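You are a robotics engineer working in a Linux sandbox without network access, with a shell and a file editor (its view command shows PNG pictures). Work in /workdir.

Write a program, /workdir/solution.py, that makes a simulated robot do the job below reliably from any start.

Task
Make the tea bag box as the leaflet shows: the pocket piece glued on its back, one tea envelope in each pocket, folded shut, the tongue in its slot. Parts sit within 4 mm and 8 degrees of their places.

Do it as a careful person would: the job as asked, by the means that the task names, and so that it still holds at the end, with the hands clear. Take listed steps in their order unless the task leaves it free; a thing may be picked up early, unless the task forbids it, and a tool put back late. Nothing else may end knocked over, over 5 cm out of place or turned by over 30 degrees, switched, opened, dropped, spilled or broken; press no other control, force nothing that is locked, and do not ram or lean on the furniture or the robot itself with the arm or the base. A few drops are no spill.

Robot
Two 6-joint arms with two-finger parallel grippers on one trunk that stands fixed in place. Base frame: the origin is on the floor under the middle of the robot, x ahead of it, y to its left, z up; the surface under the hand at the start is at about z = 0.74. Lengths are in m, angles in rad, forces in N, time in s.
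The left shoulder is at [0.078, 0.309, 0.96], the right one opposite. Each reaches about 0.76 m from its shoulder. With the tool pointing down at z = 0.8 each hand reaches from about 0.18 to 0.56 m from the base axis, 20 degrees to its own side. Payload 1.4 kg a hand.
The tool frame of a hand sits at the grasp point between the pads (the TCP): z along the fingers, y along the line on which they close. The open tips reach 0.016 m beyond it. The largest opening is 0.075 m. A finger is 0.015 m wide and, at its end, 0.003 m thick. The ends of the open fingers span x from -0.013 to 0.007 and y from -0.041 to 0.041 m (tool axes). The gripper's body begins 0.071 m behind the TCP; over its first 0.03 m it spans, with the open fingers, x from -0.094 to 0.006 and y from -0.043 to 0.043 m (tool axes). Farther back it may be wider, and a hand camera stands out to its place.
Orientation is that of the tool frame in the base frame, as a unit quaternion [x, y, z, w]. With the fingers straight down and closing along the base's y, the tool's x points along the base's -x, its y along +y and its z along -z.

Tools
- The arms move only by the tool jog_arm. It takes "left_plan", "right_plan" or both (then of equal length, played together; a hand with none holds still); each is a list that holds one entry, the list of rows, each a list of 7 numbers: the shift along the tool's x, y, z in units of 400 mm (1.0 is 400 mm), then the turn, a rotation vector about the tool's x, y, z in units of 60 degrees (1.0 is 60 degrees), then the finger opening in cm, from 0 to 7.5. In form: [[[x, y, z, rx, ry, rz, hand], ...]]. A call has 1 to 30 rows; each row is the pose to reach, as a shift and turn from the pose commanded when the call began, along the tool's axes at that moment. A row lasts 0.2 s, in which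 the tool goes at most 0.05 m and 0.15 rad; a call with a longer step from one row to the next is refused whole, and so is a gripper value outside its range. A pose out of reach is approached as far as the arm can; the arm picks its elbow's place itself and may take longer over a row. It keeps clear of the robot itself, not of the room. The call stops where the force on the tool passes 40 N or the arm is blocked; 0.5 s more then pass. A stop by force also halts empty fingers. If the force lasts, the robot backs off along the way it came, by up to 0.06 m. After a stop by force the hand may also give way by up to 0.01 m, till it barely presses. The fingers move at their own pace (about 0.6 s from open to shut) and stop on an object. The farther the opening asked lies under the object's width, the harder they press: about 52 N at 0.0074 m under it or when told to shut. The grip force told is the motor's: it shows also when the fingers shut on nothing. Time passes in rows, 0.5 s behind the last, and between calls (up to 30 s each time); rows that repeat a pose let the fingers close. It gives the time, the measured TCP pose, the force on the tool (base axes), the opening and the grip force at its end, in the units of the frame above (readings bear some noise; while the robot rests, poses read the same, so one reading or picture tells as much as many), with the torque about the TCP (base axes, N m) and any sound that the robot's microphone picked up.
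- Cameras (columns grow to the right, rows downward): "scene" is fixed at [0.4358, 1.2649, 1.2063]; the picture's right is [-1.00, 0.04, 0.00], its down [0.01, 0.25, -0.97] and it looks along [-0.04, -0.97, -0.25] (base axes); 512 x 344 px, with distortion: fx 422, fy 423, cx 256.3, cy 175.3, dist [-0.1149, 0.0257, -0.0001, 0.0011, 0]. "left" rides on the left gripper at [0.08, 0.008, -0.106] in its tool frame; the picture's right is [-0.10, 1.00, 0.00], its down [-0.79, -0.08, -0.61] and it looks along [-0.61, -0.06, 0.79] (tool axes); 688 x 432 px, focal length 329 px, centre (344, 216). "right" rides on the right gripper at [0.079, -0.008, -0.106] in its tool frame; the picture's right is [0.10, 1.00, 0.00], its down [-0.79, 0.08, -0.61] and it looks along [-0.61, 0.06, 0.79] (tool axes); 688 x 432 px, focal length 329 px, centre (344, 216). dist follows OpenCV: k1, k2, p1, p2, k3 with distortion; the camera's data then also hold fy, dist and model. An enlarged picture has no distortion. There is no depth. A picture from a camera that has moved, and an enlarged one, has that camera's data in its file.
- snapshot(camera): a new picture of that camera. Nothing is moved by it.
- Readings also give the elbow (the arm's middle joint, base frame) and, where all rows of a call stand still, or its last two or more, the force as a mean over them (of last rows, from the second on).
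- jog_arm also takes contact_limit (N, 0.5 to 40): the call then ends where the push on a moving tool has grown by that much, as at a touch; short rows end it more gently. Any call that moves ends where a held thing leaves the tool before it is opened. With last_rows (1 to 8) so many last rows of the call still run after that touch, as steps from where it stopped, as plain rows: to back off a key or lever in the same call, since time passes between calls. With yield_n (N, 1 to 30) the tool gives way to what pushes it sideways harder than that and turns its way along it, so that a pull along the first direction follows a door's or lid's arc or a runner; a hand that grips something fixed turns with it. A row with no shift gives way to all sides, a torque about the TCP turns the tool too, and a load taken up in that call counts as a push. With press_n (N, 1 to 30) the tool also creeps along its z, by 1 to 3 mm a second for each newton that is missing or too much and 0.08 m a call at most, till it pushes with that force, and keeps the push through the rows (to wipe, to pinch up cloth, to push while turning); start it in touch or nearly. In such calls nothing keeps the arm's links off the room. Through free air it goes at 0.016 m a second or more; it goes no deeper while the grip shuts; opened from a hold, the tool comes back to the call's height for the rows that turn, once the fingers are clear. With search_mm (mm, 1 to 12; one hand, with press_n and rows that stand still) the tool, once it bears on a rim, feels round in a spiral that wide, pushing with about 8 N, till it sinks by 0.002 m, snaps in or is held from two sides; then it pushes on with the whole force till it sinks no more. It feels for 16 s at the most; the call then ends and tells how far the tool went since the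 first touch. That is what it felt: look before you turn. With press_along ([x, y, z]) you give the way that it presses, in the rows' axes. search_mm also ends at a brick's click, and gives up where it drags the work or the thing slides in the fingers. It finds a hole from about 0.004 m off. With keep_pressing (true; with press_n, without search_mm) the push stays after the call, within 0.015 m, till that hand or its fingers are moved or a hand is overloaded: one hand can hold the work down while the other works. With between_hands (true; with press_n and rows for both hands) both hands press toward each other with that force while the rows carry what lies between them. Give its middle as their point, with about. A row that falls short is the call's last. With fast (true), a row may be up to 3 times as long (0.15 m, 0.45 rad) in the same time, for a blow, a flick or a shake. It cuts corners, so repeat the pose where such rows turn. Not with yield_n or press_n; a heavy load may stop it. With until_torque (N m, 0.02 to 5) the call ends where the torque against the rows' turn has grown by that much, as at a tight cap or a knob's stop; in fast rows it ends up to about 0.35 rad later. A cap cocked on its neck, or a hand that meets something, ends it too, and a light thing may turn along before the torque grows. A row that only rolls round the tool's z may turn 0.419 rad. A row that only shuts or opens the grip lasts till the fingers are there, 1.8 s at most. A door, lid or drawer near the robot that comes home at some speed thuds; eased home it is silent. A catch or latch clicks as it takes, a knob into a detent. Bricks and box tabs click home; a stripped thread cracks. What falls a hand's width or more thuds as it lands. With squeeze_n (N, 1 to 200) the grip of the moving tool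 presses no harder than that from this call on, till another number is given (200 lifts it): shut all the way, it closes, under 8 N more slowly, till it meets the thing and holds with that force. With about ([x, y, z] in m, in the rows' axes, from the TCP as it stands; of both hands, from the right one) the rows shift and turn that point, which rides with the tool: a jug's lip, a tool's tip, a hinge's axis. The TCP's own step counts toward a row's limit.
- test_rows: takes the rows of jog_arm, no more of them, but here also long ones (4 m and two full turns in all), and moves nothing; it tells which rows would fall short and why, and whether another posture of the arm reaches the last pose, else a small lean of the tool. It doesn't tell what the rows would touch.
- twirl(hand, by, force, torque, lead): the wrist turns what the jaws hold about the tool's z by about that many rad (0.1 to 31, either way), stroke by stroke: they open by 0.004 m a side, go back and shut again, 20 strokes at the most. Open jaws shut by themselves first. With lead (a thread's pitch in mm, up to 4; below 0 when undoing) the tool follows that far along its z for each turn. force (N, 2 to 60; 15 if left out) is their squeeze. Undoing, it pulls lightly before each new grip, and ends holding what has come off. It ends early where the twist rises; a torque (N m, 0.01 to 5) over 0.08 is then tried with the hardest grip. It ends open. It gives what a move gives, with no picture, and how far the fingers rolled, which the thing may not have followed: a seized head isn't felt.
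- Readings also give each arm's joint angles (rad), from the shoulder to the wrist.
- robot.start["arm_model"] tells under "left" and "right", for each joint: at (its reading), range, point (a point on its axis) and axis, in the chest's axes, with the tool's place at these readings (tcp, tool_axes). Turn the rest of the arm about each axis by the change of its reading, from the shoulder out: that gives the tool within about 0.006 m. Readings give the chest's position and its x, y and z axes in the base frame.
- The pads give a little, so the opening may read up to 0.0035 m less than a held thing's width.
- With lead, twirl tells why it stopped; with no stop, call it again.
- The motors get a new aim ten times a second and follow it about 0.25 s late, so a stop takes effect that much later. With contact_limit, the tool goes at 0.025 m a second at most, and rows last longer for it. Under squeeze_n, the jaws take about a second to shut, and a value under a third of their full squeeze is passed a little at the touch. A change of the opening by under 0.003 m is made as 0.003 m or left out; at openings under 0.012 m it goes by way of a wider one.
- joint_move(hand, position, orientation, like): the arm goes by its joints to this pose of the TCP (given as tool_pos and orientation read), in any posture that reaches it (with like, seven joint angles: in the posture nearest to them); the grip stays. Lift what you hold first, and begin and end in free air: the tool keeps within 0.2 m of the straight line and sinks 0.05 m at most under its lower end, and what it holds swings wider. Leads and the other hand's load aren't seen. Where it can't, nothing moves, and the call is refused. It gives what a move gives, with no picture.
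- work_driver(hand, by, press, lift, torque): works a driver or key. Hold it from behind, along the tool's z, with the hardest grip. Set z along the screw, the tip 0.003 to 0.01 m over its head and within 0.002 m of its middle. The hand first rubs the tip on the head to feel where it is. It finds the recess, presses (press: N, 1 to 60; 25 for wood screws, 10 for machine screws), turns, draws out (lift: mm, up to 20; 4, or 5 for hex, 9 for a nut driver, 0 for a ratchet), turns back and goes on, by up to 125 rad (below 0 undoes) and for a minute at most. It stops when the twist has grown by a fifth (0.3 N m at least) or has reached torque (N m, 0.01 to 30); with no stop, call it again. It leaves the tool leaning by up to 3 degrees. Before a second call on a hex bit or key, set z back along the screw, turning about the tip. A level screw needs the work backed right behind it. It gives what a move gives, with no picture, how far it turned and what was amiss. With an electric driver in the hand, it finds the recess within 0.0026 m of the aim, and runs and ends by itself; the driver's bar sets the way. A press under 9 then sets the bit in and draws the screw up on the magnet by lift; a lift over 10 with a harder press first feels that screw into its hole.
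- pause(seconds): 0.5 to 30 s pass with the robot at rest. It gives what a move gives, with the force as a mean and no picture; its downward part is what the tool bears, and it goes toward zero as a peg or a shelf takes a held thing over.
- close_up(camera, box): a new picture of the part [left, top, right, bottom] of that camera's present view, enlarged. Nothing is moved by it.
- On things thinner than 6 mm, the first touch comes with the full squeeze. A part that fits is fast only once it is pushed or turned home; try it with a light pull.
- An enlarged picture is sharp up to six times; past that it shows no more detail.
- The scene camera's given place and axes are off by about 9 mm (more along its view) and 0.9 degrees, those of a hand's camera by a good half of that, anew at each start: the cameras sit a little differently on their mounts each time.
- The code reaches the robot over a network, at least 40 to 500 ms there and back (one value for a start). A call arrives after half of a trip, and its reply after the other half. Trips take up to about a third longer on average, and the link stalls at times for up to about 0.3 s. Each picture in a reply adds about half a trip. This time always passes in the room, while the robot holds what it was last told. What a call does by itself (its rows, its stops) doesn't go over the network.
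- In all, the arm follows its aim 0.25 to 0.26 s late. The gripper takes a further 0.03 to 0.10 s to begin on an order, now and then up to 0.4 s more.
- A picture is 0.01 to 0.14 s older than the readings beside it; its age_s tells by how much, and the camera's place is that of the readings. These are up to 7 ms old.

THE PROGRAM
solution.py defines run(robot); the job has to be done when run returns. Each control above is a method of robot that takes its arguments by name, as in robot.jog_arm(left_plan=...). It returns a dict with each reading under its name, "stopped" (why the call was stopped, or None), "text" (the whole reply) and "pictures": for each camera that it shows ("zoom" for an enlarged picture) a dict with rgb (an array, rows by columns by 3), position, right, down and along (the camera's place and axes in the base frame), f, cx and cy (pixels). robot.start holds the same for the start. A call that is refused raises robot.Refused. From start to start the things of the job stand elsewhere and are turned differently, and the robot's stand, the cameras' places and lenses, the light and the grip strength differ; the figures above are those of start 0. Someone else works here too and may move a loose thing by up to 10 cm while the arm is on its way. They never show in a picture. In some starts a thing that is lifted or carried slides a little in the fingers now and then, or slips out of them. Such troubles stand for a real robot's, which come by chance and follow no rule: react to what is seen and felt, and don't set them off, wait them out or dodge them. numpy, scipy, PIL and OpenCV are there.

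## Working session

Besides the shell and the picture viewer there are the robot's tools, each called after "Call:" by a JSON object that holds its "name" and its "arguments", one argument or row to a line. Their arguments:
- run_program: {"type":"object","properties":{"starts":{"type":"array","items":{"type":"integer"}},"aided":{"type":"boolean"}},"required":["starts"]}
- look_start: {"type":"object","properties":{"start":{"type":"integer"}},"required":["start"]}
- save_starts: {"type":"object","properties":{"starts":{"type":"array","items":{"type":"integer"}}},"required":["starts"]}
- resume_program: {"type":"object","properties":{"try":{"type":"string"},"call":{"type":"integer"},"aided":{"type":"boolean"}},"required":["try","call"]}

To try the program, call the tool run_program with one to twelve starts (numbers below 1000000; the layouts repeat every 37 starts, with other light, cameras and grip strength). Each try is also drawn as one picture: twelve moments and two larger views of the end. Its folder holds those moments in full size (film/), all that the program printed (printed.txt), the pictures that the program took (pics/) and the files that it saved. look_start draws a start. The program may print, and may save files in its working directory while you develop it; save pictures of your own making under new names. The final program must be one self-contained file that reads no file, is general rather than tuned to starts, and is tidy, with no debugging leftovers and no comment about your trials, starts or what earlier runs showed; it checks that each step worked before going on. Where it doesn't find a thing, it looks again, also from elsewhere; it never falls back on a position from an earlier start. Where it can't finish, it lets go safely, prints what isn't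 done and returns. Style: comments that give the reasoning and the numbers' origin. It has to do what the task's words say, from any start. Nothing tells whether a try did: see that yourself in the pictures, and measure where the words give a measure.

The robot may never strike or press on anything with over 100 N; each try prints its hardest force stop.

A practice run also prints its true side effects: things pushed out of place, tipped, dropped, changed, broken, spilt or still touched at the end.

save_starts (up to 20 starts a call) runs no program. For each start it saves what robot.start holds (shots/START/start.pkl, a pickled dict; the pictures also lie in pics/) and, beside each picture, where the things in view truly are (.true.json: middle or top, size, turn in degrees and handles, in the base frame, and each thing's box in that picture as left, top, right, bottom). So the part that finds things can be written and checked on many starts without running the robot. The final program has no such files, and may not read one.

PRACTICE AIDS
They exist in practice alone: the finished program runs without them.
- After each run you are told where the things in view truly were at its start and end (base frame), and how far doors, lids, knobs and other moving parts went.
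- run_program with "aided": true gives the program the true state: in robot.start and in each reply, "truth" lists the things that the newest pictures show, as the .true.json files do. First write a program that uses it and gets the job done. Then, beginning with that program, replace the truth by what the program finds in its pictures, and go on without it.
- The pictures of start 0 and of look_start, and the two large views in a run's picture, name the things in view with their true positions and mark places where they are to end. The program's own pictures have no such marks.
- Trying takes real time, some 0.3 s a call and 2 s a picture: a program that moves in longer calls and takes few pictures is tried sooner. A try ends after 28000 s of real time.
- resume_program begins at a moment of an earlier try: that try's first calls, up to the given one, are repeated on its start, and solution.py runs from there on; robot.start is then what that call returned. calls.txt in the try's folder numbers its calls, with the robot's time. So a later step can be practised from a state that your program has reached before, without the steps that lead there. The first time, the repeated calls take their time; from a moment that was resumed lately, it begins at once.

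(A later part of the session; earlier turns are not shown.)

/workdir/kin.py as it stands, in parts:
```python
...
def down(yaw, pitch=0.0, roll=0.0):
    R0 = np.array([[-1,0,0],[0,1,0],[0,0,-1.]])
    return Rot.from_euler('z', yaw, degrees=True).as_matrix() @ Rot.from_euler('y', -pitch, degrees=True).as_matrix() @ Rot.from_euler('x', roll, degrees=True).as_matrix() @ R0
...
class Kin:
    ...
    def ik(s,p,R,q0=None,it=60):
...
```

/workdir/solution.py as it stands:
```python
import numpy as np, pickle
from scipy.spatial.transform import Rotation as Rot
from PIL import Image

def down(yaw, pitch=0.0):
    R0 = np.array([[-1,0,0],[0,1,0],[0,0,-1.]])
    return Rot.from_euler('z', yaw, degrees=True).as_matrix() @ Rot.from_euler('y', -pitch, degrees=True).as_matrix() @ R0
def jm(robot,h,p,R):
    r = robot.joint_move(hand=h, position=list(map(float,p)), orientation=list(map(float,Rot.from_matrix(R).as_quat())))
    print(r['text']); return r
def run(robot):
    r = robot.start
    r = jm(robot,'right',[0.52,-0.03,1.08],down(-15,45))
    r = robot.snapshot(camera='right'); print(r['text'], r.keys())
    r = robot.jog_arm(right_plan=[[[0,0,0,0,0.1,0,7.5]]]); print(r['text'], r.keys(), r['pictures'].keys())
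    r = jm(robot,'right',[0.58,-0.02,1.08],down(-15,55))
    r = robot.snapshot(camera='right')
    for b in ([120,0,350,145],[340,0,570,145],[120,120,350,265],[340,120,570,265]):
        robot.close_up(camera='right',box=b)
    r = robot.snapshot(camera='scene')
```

Call:
{"name": "run_program", "arguments": {
  "starts": [0],
  "aided": true
}}

```text
start 0: the program crashed; ended at 0 s after 1 calls; force stops 0; side effects: none; picture: runs/003_start0/film.png
truly, at the start (base frame, m): tea bag box middle [0.435, 0.03, 0.741], turned 63.0 degrees; pleated pocket piece middle [0.379, 0.334, 0.792], turned -93.0 degrees; tea envelope middle [0.486, -0.25, 0.782], turned -110.0 degrees; tea envelope middle [0.318, -0.187, 0.782], turned -110.0 degrees; tea envelope middle [0.402, -0.218, 0.782], turned -110.0 degrees; sachet board middle [0.402, -0.218, 0.753], turned -110.0 degrees; tea bag box bottom middle [0.493, 0.001, 0.741], turned to 0.0 degrees (shut 90.0, open 0.0); tea bag box top middle [0.376, 0.06, 0.741], turned to 0.0 degrees (shut 90.0, open 0.0); craft glue middle [0.521, 0.326, 0.814], turned -93.0 degrees; glue board middle [0.436, 0.331, 0.765], turned -93.0 degrees; tea bag box front middle [0.549, -0.028, 0.741], turned to 0.0 degrees (shut 90.0, open 0.0); tea bag box flap middle [0.345, 0.075, 0.741], turned to 0.0 degrees (shut 90.0, open 0.0); tea bag box tongue middle [0.327, 0.084, 0.741], turned to 0.0 degrees (shut 90.0, open 0.0); tea towel middle [0.576, 0.567, 0.761], its own corners [[0.457, 0.638, 0.747], [0.457, 0.482, 0.759], [0.693, 0.496, 0.747], [0.693, 0.637, 0.747]], 32% lying open; linen tray middle [0.575, 0.565, 0.76], turned -90.0 degrees; leaflet middle [0.764, -0.067, 0.873], turned -110.0 degrees
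truly, at the end (base frame, m): tea bag box middle [0.435, 0.03, 0.741], turned 63.0 degrees; pleated pocket piece middle [0.379, 0.334, 0.792], turned -93.0 degrees; tea envelope middle [0.486, -0.25, 0.782], turned -110.0 degrees; tea envelope middle [0.318, -0.187, 0.782], turned -110.0 degrees; tea envelope middle [0.402, -0.218, 0.782], turned -110.0 degrees; sachet board middle [0.402, -0.218, 0.753], turned -110.0 degrees; tea bag box bottom middle [0.493, 0.001, 0.741], turned to 0.0 degrees (shut 90.0, open 0.0); tea bag box top middle [0.376, 0.06, 0.741], turned to 0.0 degrees (shut 90.0, open 0.0); craft glue middle [0.521, 0.326, 0.814], turned -93.0 degrees; glue board middle [0.436, 0.331, 0.765], turned -93.0 degrees; tea bag box front middle [0.549, -0.028, 0.741], turned to 0.0 degrees (shut 90.0, open 0.0); tea bag box flap middle [0.345, 0.075, 0.741], turned to 0.0 degrees (shut 90.0, open 0.0); tea bag box tongue middle [0.327, 0.084, 0.741], turned to 0.0 degrees (shut 90.0, open 0.0); tea towel middle [0.576, 0.567, 0.761], its own corners [[0.457, 0.638, 0.747], [0.457, 0.482, 0.759], [0.693, 0.496, 0.747], [0.693, 0.637, 0.747]], 32% lying open; linen tray middle [0.575, 0.565, 0.76], turned -90.0 degrees; leaflet middle [0.764, -0.067, 0.873], turned -110.0 degrees
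truly, parts that move: tea bag box bottom turns from 90 (shut) to 0 (open) degrees: 0 at the start, 0 to 0 on the way, 0 at the end; tea bag box top turns from 90 (shut) to 0 (open) degrees: 0 at the start, 0 to 0 on the way, 0 at the end; tea bag box front turns from 90 (shut) to 0 (open) degrees: 0 at the start, 0 to 0 on the way, 0 at the end; tea bag box flap turns from 90 (shut) to 0 (open) degrees: 0 at the start, 0 to 0 on the way, 0 at the end; tea bag box tongue turns from 90 (shut) to 0 (open) degrees: 0 at the start, 0 to 0 on the way, 0 at the end
Traceback (most recent call last):
  File "solution.py", line 13, in run
    r = jm(robot,'right',[0.52,-0.03,1.08],down(-15,45))
  File "solution.py", line 9, in jm
    r = robot.joint_move(hand=h, position=list(map(float,p)), orientation=list(map(float,Rot.from_matrix(R).as_quat())))
Refused: it found no way there; nothing moved
```

```bash
cd /workdir; cat > t1.py <<'EOF'
from kin import *
st=pickle.load(open('shots/0/start.pkl','rb'))
np.set_printoptions(precision=3,suppress=True,linewidth=150)
k=Kin(st,'right')
for p,R in [([0.52,-0.03,1.08],down(-15,45)),([0.58,-0.02,1.08],down(-15,55)),([0.54,-0.07,1.05],down(-5,55)),([0.52,-0.07,1.05],down(-5,60))]:
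    print(k.ik(np.array(p),R))
# reach map for tool pointing down at various heights, and pitched
for pitch in (0,20,45,70,90):
  print('pitch',pitch)
  for z in (0.75,0.8,0.85,0.9,0.95,1.0,1.05):
    ok=[]
    q=None
    for r in np.arange(0.1,0.8,0.02):
        q,e=k.ik(np.array([0.06+r,-0.3,z]),down(0,pitch),[0,0.5,0,1.5,1.0,1.57,0])
        if e<1e-3: ok.append(r)
    print(z, (round(min(ok),2),round(max(ok),2)) if ok else None)
EOF
python3 t1.py
```

```text
(array([0.661, 0.998, 0.   , 0.035, 1.536, 2.169, 0.74 ]), np.float64(0.016199689541170775))
(array([0.642, 1.069, 0.   , 0.035, 1.28 , 2.268, 0.611]), np.float64(0.022002888271095384))
(array([0.576, 0.452, 0.   , 1.228, 0.618, 2.099, 0.421]), np.float64(1.930677546585194e-06))
(array([0.618, 0.325, 0.   , 1.462, 0.432, 2.167, 0.403]), np.float64(4.169599070791629e-06))
pitch 0
0.75 (np.float64(0.1), np.float64(0.48))
0.8 (np.float64(0.1), np.float64(0.48))
0.85 (np.float64(0.1), np.float64(0.46))
0.9 (np.float64(0.1), np.float64(0.44))
0.95 (np.float64(0.1), np.float64(0.4))
1.0 (np.float64(0.1), np.float64(0.34))
1.05 None
pitch 20
0.75 (np.float64(0.14), np.float64(0.56))
0.8 (np.float64(0.1), np.float64(0.56))
0.85 (np.float64(0.1), np.float64(0.56))
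0.9 (np.float64(0.1), np.float64(0.54))
0.95 (np.float64(0.1), np.float64(0.52))
1.0 (np.float64(0.1), np.float64(0.48))
1.05 (np.float64(0.1), np.float64(0.44))
pitch 45
0.75 (np.float64(0.26), np.float64(0.66))
0.8 (np.float64(0.24), np.float64(0.66))
0.85 (np.float64(0.14), np.float64(0.66))
0.9 (np.float64(0.12), np.float64(0.64))
0.95 (np.float64(0.1), np.float64(0.62))
1.0 (np.float64(0.1), np.float64(0.6))
1.05 (np.float64(0.1), np.float64(0.58))
pitch 70
0.75 (np.float64(0.42), np.float64(0.74))
0.8 (np.float64(0.38), np.float64(0.74))
0.85 (np.float64(0.32), np.float64(0.74))
0.9 (np.float64(0.3), np.float64(0.74))
0.95 (np.float64(0.2), np.float64(0.72))
1.0 (np.float64(0.18), np.float64(0.72))
1.05 (np.float64(0.12), np.float64(0.7))
pitch 90
0.75 (np.float64(0.6), np.float64(0.74))
0.8 (np.float64(0.56), np.float64(0.76))
0.85 (np.float64(0.54), np.float64(0.76))
0.9 (np.float64(0.48), np.float64(0.76))
0.95 (np.float64(0.34), np.float64(0.76))
1.0 (np.float64(0.24), np.float64(0.76))
1.05 (np.float64(0.22), np.float64(0.74))
```

```bash
cd /workdir; sed -i 's/\[0.52,-0.03,1.08\],down(-15,45)/[0.52,-0.07,1.05],down(-5,60)/; s/\[0.58,-0.02,1.08\],down(-15,55)/[0.62,-0.02,1.06],down(-20,62)/' solution.py; python3 -c "
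from kin import *
st=pickle.load(open('shots/0/start.pkl','rb'))
k=Kin(st,'right');print(k.ik(np.array([0.62,-0.02,1.06]),down(-20,62)))"
```

```text
(array([0.63158651, 1.15853587, 0.        , 0.03491   , 1.09799753,
       2.38981027, 0.58412703]), np.float64(0.02361287031284321))
```

Call:
{"name": "run_program", "arguments": {
  "starts": [0],
  "aided": true
}}

```text
start 0: the program crashed; ended at 3 s after 4 calls; force stops 0; side effects: none; picture: runs/004_start0/film.png
truly, at the start (base frame, m): tea bag box middle [0.435, 0.03, 0.741], turned 63.0 degrees; pleated pocket piece middle [0.379, 0.334, 0.792], turned -93.0 degrees; tea envelope middle [0.486, -0.25, 0.782], turned -110.0 degrees; tea envelope middle [0.318, -0.187, 0.782], turned -110.0 degrees; tea envelope middle [0.402, -0.218, 0.782], turned -110.0 degrees; sachet board middle [0.402, -0.218, 0.753], turned -110.0 degrees; tea bag box bottom middle [0.493, 0.001, 0.741], turned to 0.0 degrees (shut 90.0, open 0.0); tea bag box top middle [0.376, 0.06, 0.741], turned to 0.0 degrees (shut 90.0, open 0.0); craft glue middle [0.521, 0.326, 0.814], turned -93.0 degrees; glue board middle [0.436, 0.331, 0.765], turned -93.0 degrees; tea bag box front middle [0.549, -0.028, 0.741], turned to 0.0 degrees (shut 90.0, open 0.0); tea bag box flap middle [0.345, 0.075, 0.741], turned to 0.0 degrees (shut 90.0, open 0.0); tea bag box tongue middle [0.327, 0.084, 0.741], turned to 0.0 degrees (shut 90.0, open 0.0); tea towel middle [0.576, 0.567, 0.761], its own corners [[0.457, 0.638, 0.747], [0.457, 0.482, 0.759], [0.693, 0.496, 0.747], [0.693, 0.637, 0.747]], 32% lying open; linen tray middle [0.575, 0.565, 0.76], turned -90.0 degrees; leaflet middle [0.764, -0.067, 0.873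], turned -110.0 degrees
truly, at the end (base frame, m): tea bag box middle [0.435, 0.03, 0.741], turned 63.0 degrees; pleated pocket piece middle [0.379, 0.334, 0.792], turned -93.0 degrees; tea envelope middle [0.486, -0.25, 0.782], turned -110.0 degrees; tea envelope middle [0.318, -0.187, 0.782], turned -110.0 degrees; tea envelope middle [0.402, -0.218, 0.782], turned -110.0 degrees; tea bag box front middle [0.549, -0.028, 0.741], turned to 0.0 degrees (shut 90.0, open 0.0); tea bag box bottom middle [0.493, 0.001, 0.741], turned to 0.0 degrees (shut 90.0, open 0.0); craft glue middle [0.521, 0.326, 0.814], turned -93.0 degrees; glue board middle [0.436, 0.331, 0.765], turned -93.0 degrees; leaflet middle [0.764, -0.067, 0.873], turned -110.0 degrees; sachet board middle [0.402, -0.218, 0.753], turned -110.0 degrees; tea bag box top middle [0.376, 0.06, 0.741], turned to 0.0 degrees (shut 90.0, open 0.0); tea bag box flap middle [0.345, 0.075, 0.741], turned to 0.0 degrees (shut 90.0, open 0.0); tea bag box tongue middle [0.327, 0.084, 0.741], turned to 0.0 degrees (shut 90.0, open 0.0); tea towel middle [0.576, 0.567, 0.761], its own corners [[0.457, 0.638, 0.747], [0.457, 0.482, 0.759], [0.693, 0.496, 0.747], [0.693, 0.637, 0.747]], 32% lying open; linen tray middle [0.575, 0.565, 0.76], turned -90.0 degrees
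truly, parts that move: tea bag box bottom turns from 90 (shut) to 0 (open) degrees: 0 at the start, 0 to 0 on the way, 0 at the end; tea bag box top turns from 90 (shut) to 0 (open) degrees: 0 at the start, 0 to 0 on the way, 0 at the end; tea bag box front turns from 90 (shut) to 0 (open) degrees: 0 at the start, 0 to 0 on the way, 0 at the end; tea bag box flap turns from 90 (shut) to 0 (open) degrees: 0 at the start, 0 to 0 on the way, 0 at the end; tea bag box tongue turns from 90 (shut) to 0 (open) degrees: 0 at the start, 0 to 0 on the way, 0 at the end
 1.581, -0.482]
left_elbow: [0.097, 0.3189, 1.2229]
right_tool_pos: [0.5197, -0.07, 1.0478]
right_orientation: [0.036, 0.867, -0.023, 0.497]
right_force: [-0.2, 0.7, -0.2]
right_torque: [-0.01, 0.0, 0.01]
right_width: 0.0749
right_gripper_force: 0.0
right_joint angles: [0.618, 0.326, 0.0, 1.464, 0.435, 2.164, 0.401]
right_elbow: [0.145, -0.2389, 1.2102]
chest position: [-0.0001, -0.0002, 0.9599]
chest axes: [[1.0, 0.0, 0.0], [0.0, 1.0, 0.0], [0.0, 0.0, 1.0]]
taken dict_keys(['stopped', 'text', 'taken', 'truth', 'pictures'])
time: 2.4
left_tool_pos: [0.2752, 0.4389, 0.9952]
left_orientation: [-0.003, 1.0, 0.005, -0.001]
left_force: [-0.7, -0.4, 0.0]
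left_torque: [0.05, -0.01, -0.03]
left_width: 0.0749
left_gripper_force: 0.1
left_joint angles: [-0.487, 0.082, 0.0, 1.681, 1.375, 1.581, -0.482]
left_elbow: [0.097, 0.3189, 1.2229]
right_tool_pos: [0.5201, -0.07, 1.0508]
right_orientation: [0.039, 0.889, -0.021, 0.456]
right_force: [-3.5, -1.6, -1.4]
right_torque: [0.02, -0.08, -0.02]
right_width: 0.0749
right_gripper_force: 0.0
right_joint angles: [0.599, 0.389, 0.0, 1.304, 0.627, 2.112, 0.447]
right_elbow: [0.159, -0.2321, 1.2041]
right joints allow a turn about the tool's z of: [1.571, -2.443]
chest position: [-0.0001, -0.0002, 0.9599]
chest axes: [[1.0, 0.0, 0.0], [0.0, 1.0, 0.0], [0.0, 0.0, 1.0]] dict_keys(['stopped', 'text', 'time', 'left_tool_pos', 'left_orientation', 'left_force', 'left_torque', 'left_width', 'left_gripper_force', 'left_joint angles', 'left_elbow', 'right_tool_pos', 'right_orientation', 'right_force', 'right_torque', 'right_width', 'right_gripper_force', 'right_joint angles', 'right_elbow', "right joints allow a turn about the tool's z of", 'chest position', 'chest axes', 'truth', 'pictures']) dict_keys([])
Traceback (most recent call last):
  File "solution.py", line 16, in run
    r = jm(robot,'right',[0.62,-0.02,1.06],down(-20,62))
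  File "solution.py", line 9, in jm
    r = robot.joint_move(hand=h, position=list(map(float,p)), orientation=list(map(float,Rot.from_matrix(R).as_quat())))
Refused: it found no way there; nothing moved
```

```bash
cd /workdir; ls runs/004_start0/pics
```

```text
000_left.json
000_left.png
000_right.json
000_right.png
000_scene.json
000_scene.png
002_right.json
002_right.png
```

View /workdir/runs/004_start0/pics/002_right.png

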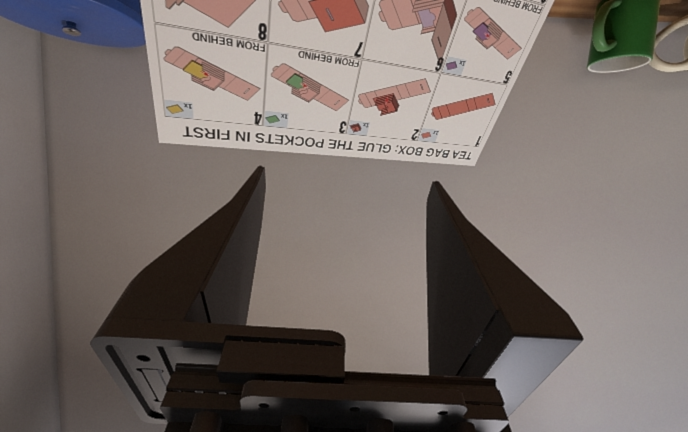

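```bash
cd /workdir; cat > solution.py <<'EOF'
import numpy as np, pickle
from scipy.spatial.transform import Rotation as Rot
from PIL import Image

def down(yaw, pitch=0.0):
    R0 = np.array([[-1,0,0],[0,1,0],[0,0,-1.]])
    return Rot.from_euler('z', yaw, degrees=True).as_matrix() @ Rot.from_euler('y', -pitch, degrees=True).as_matrix() @ R0
def jm(robot,h,p,R):
    try:
        r = robot.joint_move(hand=h, position=list(map(float,p)), orientation=list(map(float,Rot.from_matrix(R).as_quat())))
    except robot.Refused as e: print('refused',p)
def proj(c,p):
    d=np.array(p)-c['position']; z=d@c['along']
    return np.array([c['cx']+c['f']*(d@c['right'])/z, c['cy']+c['f']*(d@c['down'])/z])
def zoom(robot,h,c,p,w):
    u,v=proj(c,p); hh=w*432/688
    u=np.clip(u,w,688-w); v=np.clip(v,hh,432-hh)
    return robot.close_up(camera=h,box=[int(u-w),int(v-hh),int(u+w),int(v+hh)])
def run(robot):
    jm(robot,'right',[0.54,-0.03,0.97],down(-10,35))
    c = robot.snapshot(camera='right')['pictures']['right']
    for b in ([150,0,370,138],[330,0,550,138],[150,80,370,218],[330,80,550,218]):
        robot.close_up(camera='right',box=b)
    jm(robot,'right',[0.40,-0.15,0.88],down(0,0))
    c = robot.snapshot(camera='right')['pictures']['right']
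    zoom(robot,'right',c,[0.402,-0.218,0.782],80)
    jm(robot,'right',[0.43,-0.0,0.88],down(0,-10))
    c = robot.snapshot(camera='right')['pictures']['right']
    zoom(robot,'right',c,[0.345,0.075,0.741],80)
    zoom(robot,'right',c,[0.56,-0.035,0.741],60)
    jm(robot,'left',[0.39,0.334,0.91],down(0,-10))
    c = robot.snapshot(camera='left')['pictures']['left']
    zoom(robot,'left',c,[0.379,0.334,0.81],100)
    jm(robot,'left',[0.32,0.334,0.89],down(0,20))
    c = robot.snapshot(camera='left')['pictures']['left']
    zoom(robot,'left',c,[0.379,0.334,0.80],130)
    jm(robot,'left',[0.46,0.31,0.92],down(0,20))
    c = robot.snapshot(camera='left')['pictures']['left']
    zoom(robot,'left',c,[0.521,0.326,0.81],130)
    robot.close_up(camera='scene',box=[225,205,311,270])
EOF
```

```text
(no output)
```

Call:
{"name": "run_program", "arguments": {
  "starts": [0]
}}

```text
start 0: the program ran to its end; ended at 12 s after 23 calls; force stops 0; side effects: none; picture: runs/005_start0/film.png
truly, at the start (base frame, m): tea bag box middle [0.435, 0.03, 0.741], turned 63.0 degrees; pleated pocket piece middle [0.379, 0.334, 0.792], turned -93.0 degrees; tea envelope middle [0.486, -0.25, 0.782], turned -110.0 degrees; tea envelope middle [0.318, -0.187, 0.782], turned -110.0 degrees; tea envelope middle [0.402, -0.218, 0.782], turned -110.0 degrees; sachet board middle [0.402, -0.218, 0.753], turned -110.0 degrees; tea bag box bottom middle [0.493, 0.001, 0.741], turned to 0.0 degrees (shut 90.0, open 0.0); tea bag box top middle [0.376, 0.06, 0.741], turned to 0.0 degrees (shut 90.0, open 0.0); craft glue middle [0.521, 0.326, 0.814], turned -93.0 degrees; glue board middle [0.436, 0.331, 0.765], turned -93.0 degrees; tea bag box front middle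 [0.549, -0.028, 0.741], turned to 0.0 degrees (shut 90.0, open 0.0); tea bag box flap middle [0.345, 0.075, 0.741], turned to 0.0 degrees (shut 90.0, open 0.0); tea bag box tongue middle [0.327, 0.084, 0.741], turned to 0.0 degrees (shut 90.0, open 0.0); tea towel middle [0.576, 0.567, 0.761], its own corners [[0.457, 0.638, 0.747], [0.457, 0.482, 0.759], [0.693, 0.496, 0.747], [0.693, 0.637, 0.747]], 32% lying open; linen tray middle [0.575, 0.565, 0.76], turned -90.0 degrees; leaflet middle [0.764, -0.067, 0.873], turned -110.0 degrees
truly, at the end (base frame, m): tea bag box middle [0.435, 0.03, 0.741], turned 63.0 degrees; pleated pocket piece middle [0.379, 0.334, 0.792], turned -93.0 degrees; tea envelope middle [0.486, -0.25, 0.782], turned -110.0 degrees; tea envelope middle [0.318, -0.187, 0.782], turned -110.0 degrees; tea envelope middle [0.402, -0.218, 0.782], turned -110.0 degrees; craft glue middle [0.521, 0.326, 0.814], turned -93.0 degrees; sachet board middle [0.402, -0.218, 0.753], turned -110.0 degrees; glue board middle [0.436, 0.331, 0.765], turned -93.0 degrees; tea bag box bottom middle [0.493, 0.001, 0.741], turned to 0.0 degrees (shut 90.0, open 0.0); tea bag box front middle [0.549, -0.028, 0.741], turned to 0.0 degrees (shut 90.0, open 0.0); tea bag box top middle [0.376, 0.06, 0.741], turned to 0.0 degrees (shut 90.0, open 0.0); tea bag box flap middle [0.345, 0.075, 0.741], turned to 0.0 degrees (shut 90.0, open 0.0); tea bag box tongue middle [0.327, 0.084, 0.741], turned to 0.0 degrees (shut 90.0, open 0.0); tea towel middle [0.576, 0.567, 0.761], its own corners [[0.457, 0.638, 0.747], [0.457, 0.482, 0.759], [0.693, 0.496, 0.747], [0.693, 0.637, 0.747]], 32% lying open; linen tray middle [0.575, 0.565, 0.76], turned -90.0 degrees; leaflet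 middle [0.764, -0.067, 0.873], turned -110.0 degrees
truly, parts that move: tea bag box bottom turns from 90 (shut) to 0 (open) degrees: 0 at the start, 0 to 0 on the way, 0 at the end; tea bag box top turns from 90 (shut) to 0 (open) degrees: 0 at the start, 0 to 0 on the way, 0 at the end; tea bag box front turns from 90 (shut) to 0 (open) degrees: 0 at the start, 0 to 0 on the way, 0 at the end; tea bag box flap turns from 90 (shut) to 0 (open) degrees: 0 at the start, 0 to 0 on the way, 0 at the end; tea bag box tongue turns from 90 (shut) to 0 (open) degrees: 0 at the start, 0 to 0 on the way, 0 at the end
refused [0.43, -0.0, 0.88]
```

```bash
cd /workdir; ls runs/005_start0/pics/*.png | xargs -n1 basename | tr '\n' ' '; cat > mont.py <<'EOF'
import sys,glob
from PIL import Image, ImageDraw
# usage: mont.py out cols scale rot files...
out,cols,scale,rot=sys.argv[1],int(sys.argv[2]),float(sys.argv[3]),int(sys.argv[4])
ims=[(f,Image.open(f).convert('RGB')) for f in sys.argv[5:]]
ims=[(f,(i.rotate(rot,expand=True) if 'scene' not in f else i).resize((int(i.width*scale),int(i.height*scale)),Image.LANCZOS)) for f,i in ims]
w=max(i.width for f,i in ims);h=max(i.height for f,i in ims)
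M=Image.new('RGB',(w*cols,h*((len(ims)+cols-1)//cols)))
for k,(f,i) in enumerate(ims):
    ImageDraw.Draw(i).text((3,3),f.split('/')[-1],fill=(255,255,0))
    M.paste(i,((k%cols)*w,(k//cols)*h))
M.save(out)
EOF
P=runs/005_start0/pics; python3 mont.py /tmp/m.png 2 1.0 180 $P/006_zoom.png $P/005_zoom.png $P/004_zoom.png $P/003_zoom.png
```

```text
000_left.png 000_right.png 000_scene.png 002_right.png 003_zoom.png 004_zoom.png 005_zoom.png 006_zoom.png 008_right.png 009_zoom.png 012_right.png 013_zoom.png 014_zoom.png 016_left.png 017_zoom.png 019_left.png 020_zoom.png 023_left.png 024_zoom.png 025_zoom.png 
```

View /tmp/m.png

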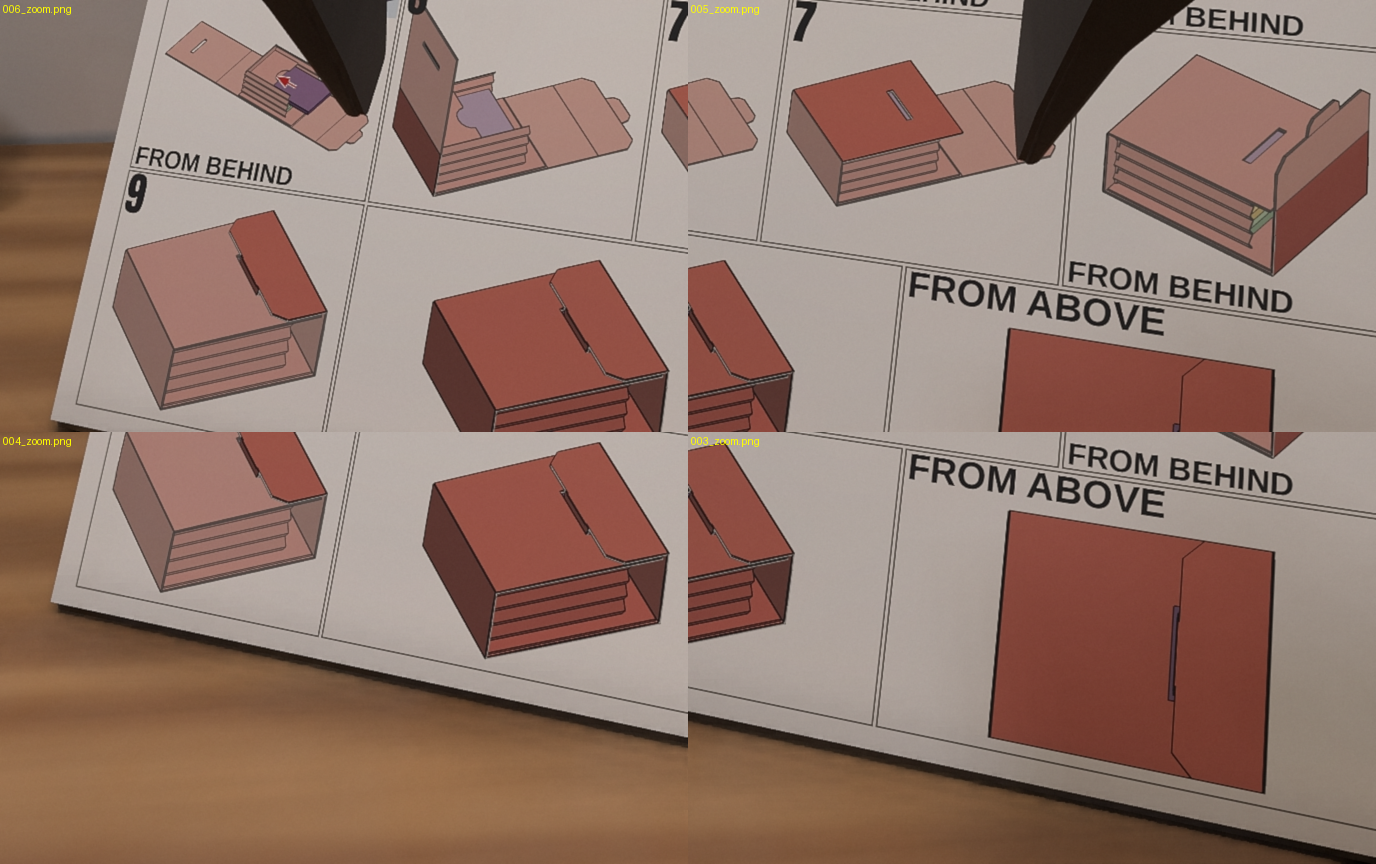

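```bash
cd /workdir; P=runs/005_start0/pics; python3 mont.py /tmp/m.png 2 1.0 180 $P/009_zoom.png $P/013_zoom.png $P/017_zoom.png $P/020_zoom.png $P/024_zoom.png $P/014_zoom.png
```

```text
(no output)
```

View /tmp/m.png

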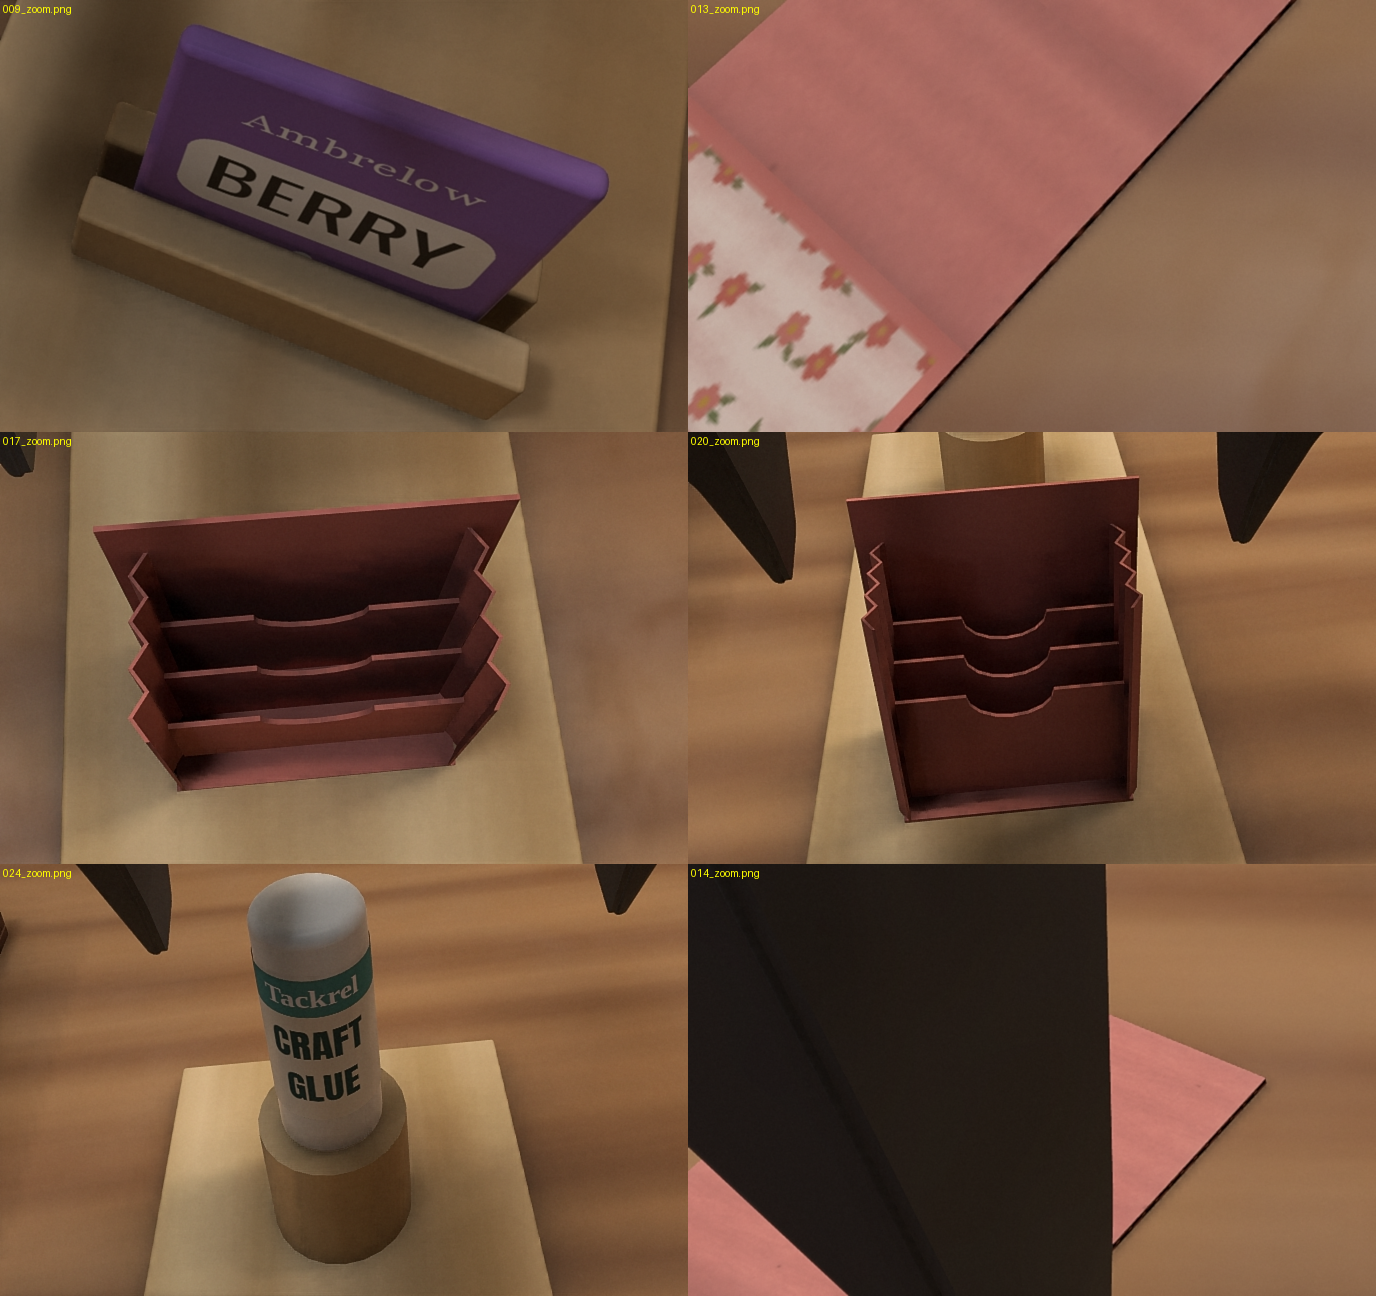

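```bash
cd /workdir; python3 mont.py /tmp/m.png 3 0.9 0 shots/{1,2,3,4,5,6,7,8,9,10,11,12}/pics/000_scene.png
```

```text
(no output)
```

View /tmp/m.png

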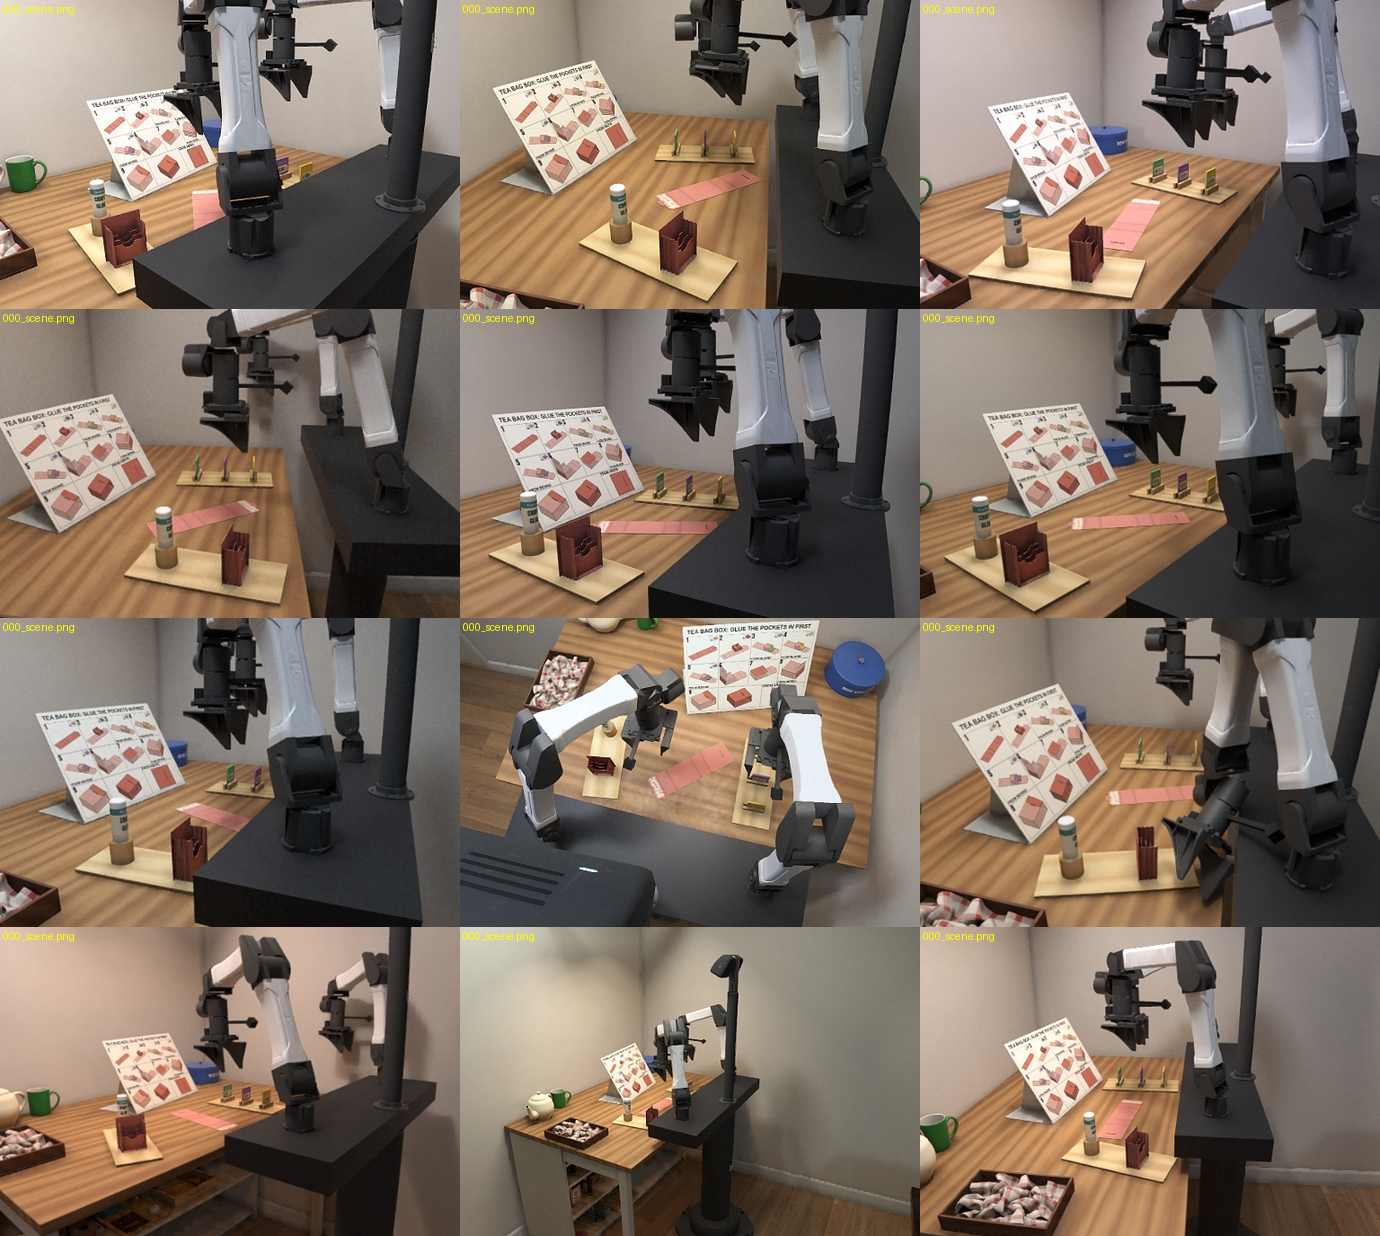

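Call:
{"name": "save_starts", "arguments": {
  "starts": [37,38,39,40,41,42]
}}

```text
shots/37: start.pkl, pics/000_scene.true.json, pics/000_right.true.json, pics/000_left.true.json
shots/38: start.pkl, pics/000_scene.true.json, pics/000_right.true.json, pics/000_left.true.json
shots/39: start.pkl, pics/000_scene.true.json, pics/000_right.true.json, pics/000_left.true.json
shots/40: start.pkl, pics/000_scene.true.json, pics/000_right.true.json, pics/000_left.true.json
shots/41: start.pkl, pics/000_scene.true.json, pics/000_right.true.json, pics/000_left.true.json
shots/42: start.pkl, pics/000_scene.true.json, pics/000_right.true.json, pics/000_left.true.json
```

```bash
cd /workdir; python3 - <<'EOF'
s=open('solution.py').read()
s=s[:s.index('def run')]+'''def run(robot):
    jm(robot,'right',[0.52,-0.07,1.05],down(-5,60))
    for b in ([410,70,520,139],[335,65,445,134],[250,65,360,134],[150,55,270,130],[430,0,550,75]):
        robot.close_up(camera='right',box=b)
    jm(robot,'right',[0.38,0.02,0.88],down(20,5))
    c = robot.snapshot(camera='right')['pictures']['right']
    zoom(robot,'right',c,[0.345,0.075,0.741],110)
    jm(robot,'right',[0.53,-0.04,0.83],down(20,15))
    c = robot.snapshot(camera='right')['pictures']['right']
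    zoom(robot,'right',c,[0.55,-0.03,0.741],130)
'''
open('solution.py','w').write(s)
EOF
```

```text
(no output)
```

Call:
{"name": "run_program", "arguments": {
  "starts": [0]
}}

```text
start 0: the program ran to its end; ended at 6 s after 12 calls; force stops 0; side effects: none; picture: runs/007_start0/film.png
truly, at the start (base frame, m): tea bag box middle [0.435, 0.03, 0.741], turned 63.0 degrees; pleated pocket piece middle [0.379, 0.334, 0.792], turned -93.0 degrees; tea envelope middle [0.486, -0.25, 0.782], turned -110.0 degrees; tea envelope middle [0.318, -0.187, 0.782], turned -110.0 degrees; tea envelope middle [0.402, -0.218, 0.782], turned -110.0 degrees; sachet board middle [0.402, -0.218, 0.753], turned -110.0 degrees; tea bag box bottom middle [0.493, 0.001, 0.741], turned to 0.0 degrees (shut 90.0, open 0.0); tea bag box top middle [0.376, 0.06, 0.741], turned to 0.0 degrees (shut 90.0, open 0.0); craft glue middle [0.521, 0.326, 0.814], turned -93.0 degrees; glue board middle [0.436, 0.331, 0.765], turned -93.0 degrees; tea bag box front middle [0.549, -0.028, 0.741], turned to 0.0 degrees (shut 90.0, open 0.0); tea bag box flap middle [0.345, 0.075, 0.741], turned to 0.0 degrees (shut 90.0, open 0.0); tea bag box tongue middle [0.327, 0.084, 0.741], turned to 0.0 degrees (shut 90.0, open 0.0); tea towel middle [0.576, 0.567, 0.761], its own corners [[0.457, 0.638, 0.747], [0.457, 0.482, 0.759], [0.693, 0.496, 0.747], [0.693, 0.637, 0.747]], 32% lying open; linen tray middle [0.575, 0.565, 0.76], turned -90.0 degrees; leaflet middle [0.764, -0.067, 0.873], turned -110.0 degrees
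truly, at the end (base frame, m): tea bag box middle [0.435, 0.03, 0.741], turned 63.0 degrees; pleated pocket piece middle [0.379, 0.334, 0.792], turned -93.0 degrees; tea envelope middle [0.486, -0.25, 0.782], turned -110.0 degrees; tea envelope middle [0.318, -0.187, 0.782], turned -110.0 degrees; tea envelope middle [0.402, -0.218, 0.782], turned -110.0 degrees; tea bag box front middle [0.549, -0.028, 0.741], turned to 0.0 degrees (shut 90.0, open 0.0); tea bag box bottom middle [0.493, 0.001, 0.741], turned to 0.0 degrees (shut 90.0, open 0.0); tea bag box top middle [0.376, 0.06, 0.741], turned to 0.0 degrees (shut 90.0, open 0.0); leaflet middle [0.764, -0.067, 0.873], turned -110.0 degrees; sachet board middle [0.402, -0.218, 0.753], turned -110.0 degrees; tea bag box flap middle [0.345, 0.075, 0.741], turned to 0.0 degrees (shut 90.0, open 0.0); tea bag box tongue middle [0.327, 0.084, 0.741], turned to 0.0 degrees (shut 90.0, open 0.0); craft glue middle [0.521, 0.326, 0.814], turned -93.0 degrees; glue board middle [0.436, 0.331, 0.765], turned -93.0 degrees; tea towel middle [0.576, 0.567, 0.761], its own corners [[0.457, 0.638, 0.747], [0.457, 0.482, 0.759], [0.693, 0.496, 0.747], [0.693, 0.637, 0.747]], 32% lying open; linen tray middle [0.575, 0.565, 0.76], turned -90.0 degrees
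truly, parts that move: tea bag box bottom turns from 90 (shut) to 0 (open) degrees: 0 at the start, 0 to 0 on the way, 0 at the end; tea bag box top turns from 90 (shut) to 0 (open) degrees: 0 at the start, 0 to 0 on the way, 0 at the end; tea bag box front turns from 90 (shut) to 0 (open) degrees: 0 at the start, 0 to 0 on the way, 0 at the end; tea bag box flap turns from 90 (shut) to 0 (open) degrees: 0 at the start, 0 to 0 on the way, 0 at the end; tea bag box tongue turns from 90 (shut) to 0 (open) degrees: 0 at the start, 0 to 0 on the way, 0 at the end
```

```bash
cd /workdir; P=$(ls -d runs/*|tail -1)/pics; python3 mont.py /tmp/m.png 2 0.9 180 $P/*zoom.png $(ls $P/*right.png | tail -1)
```

```text
(no output)
```

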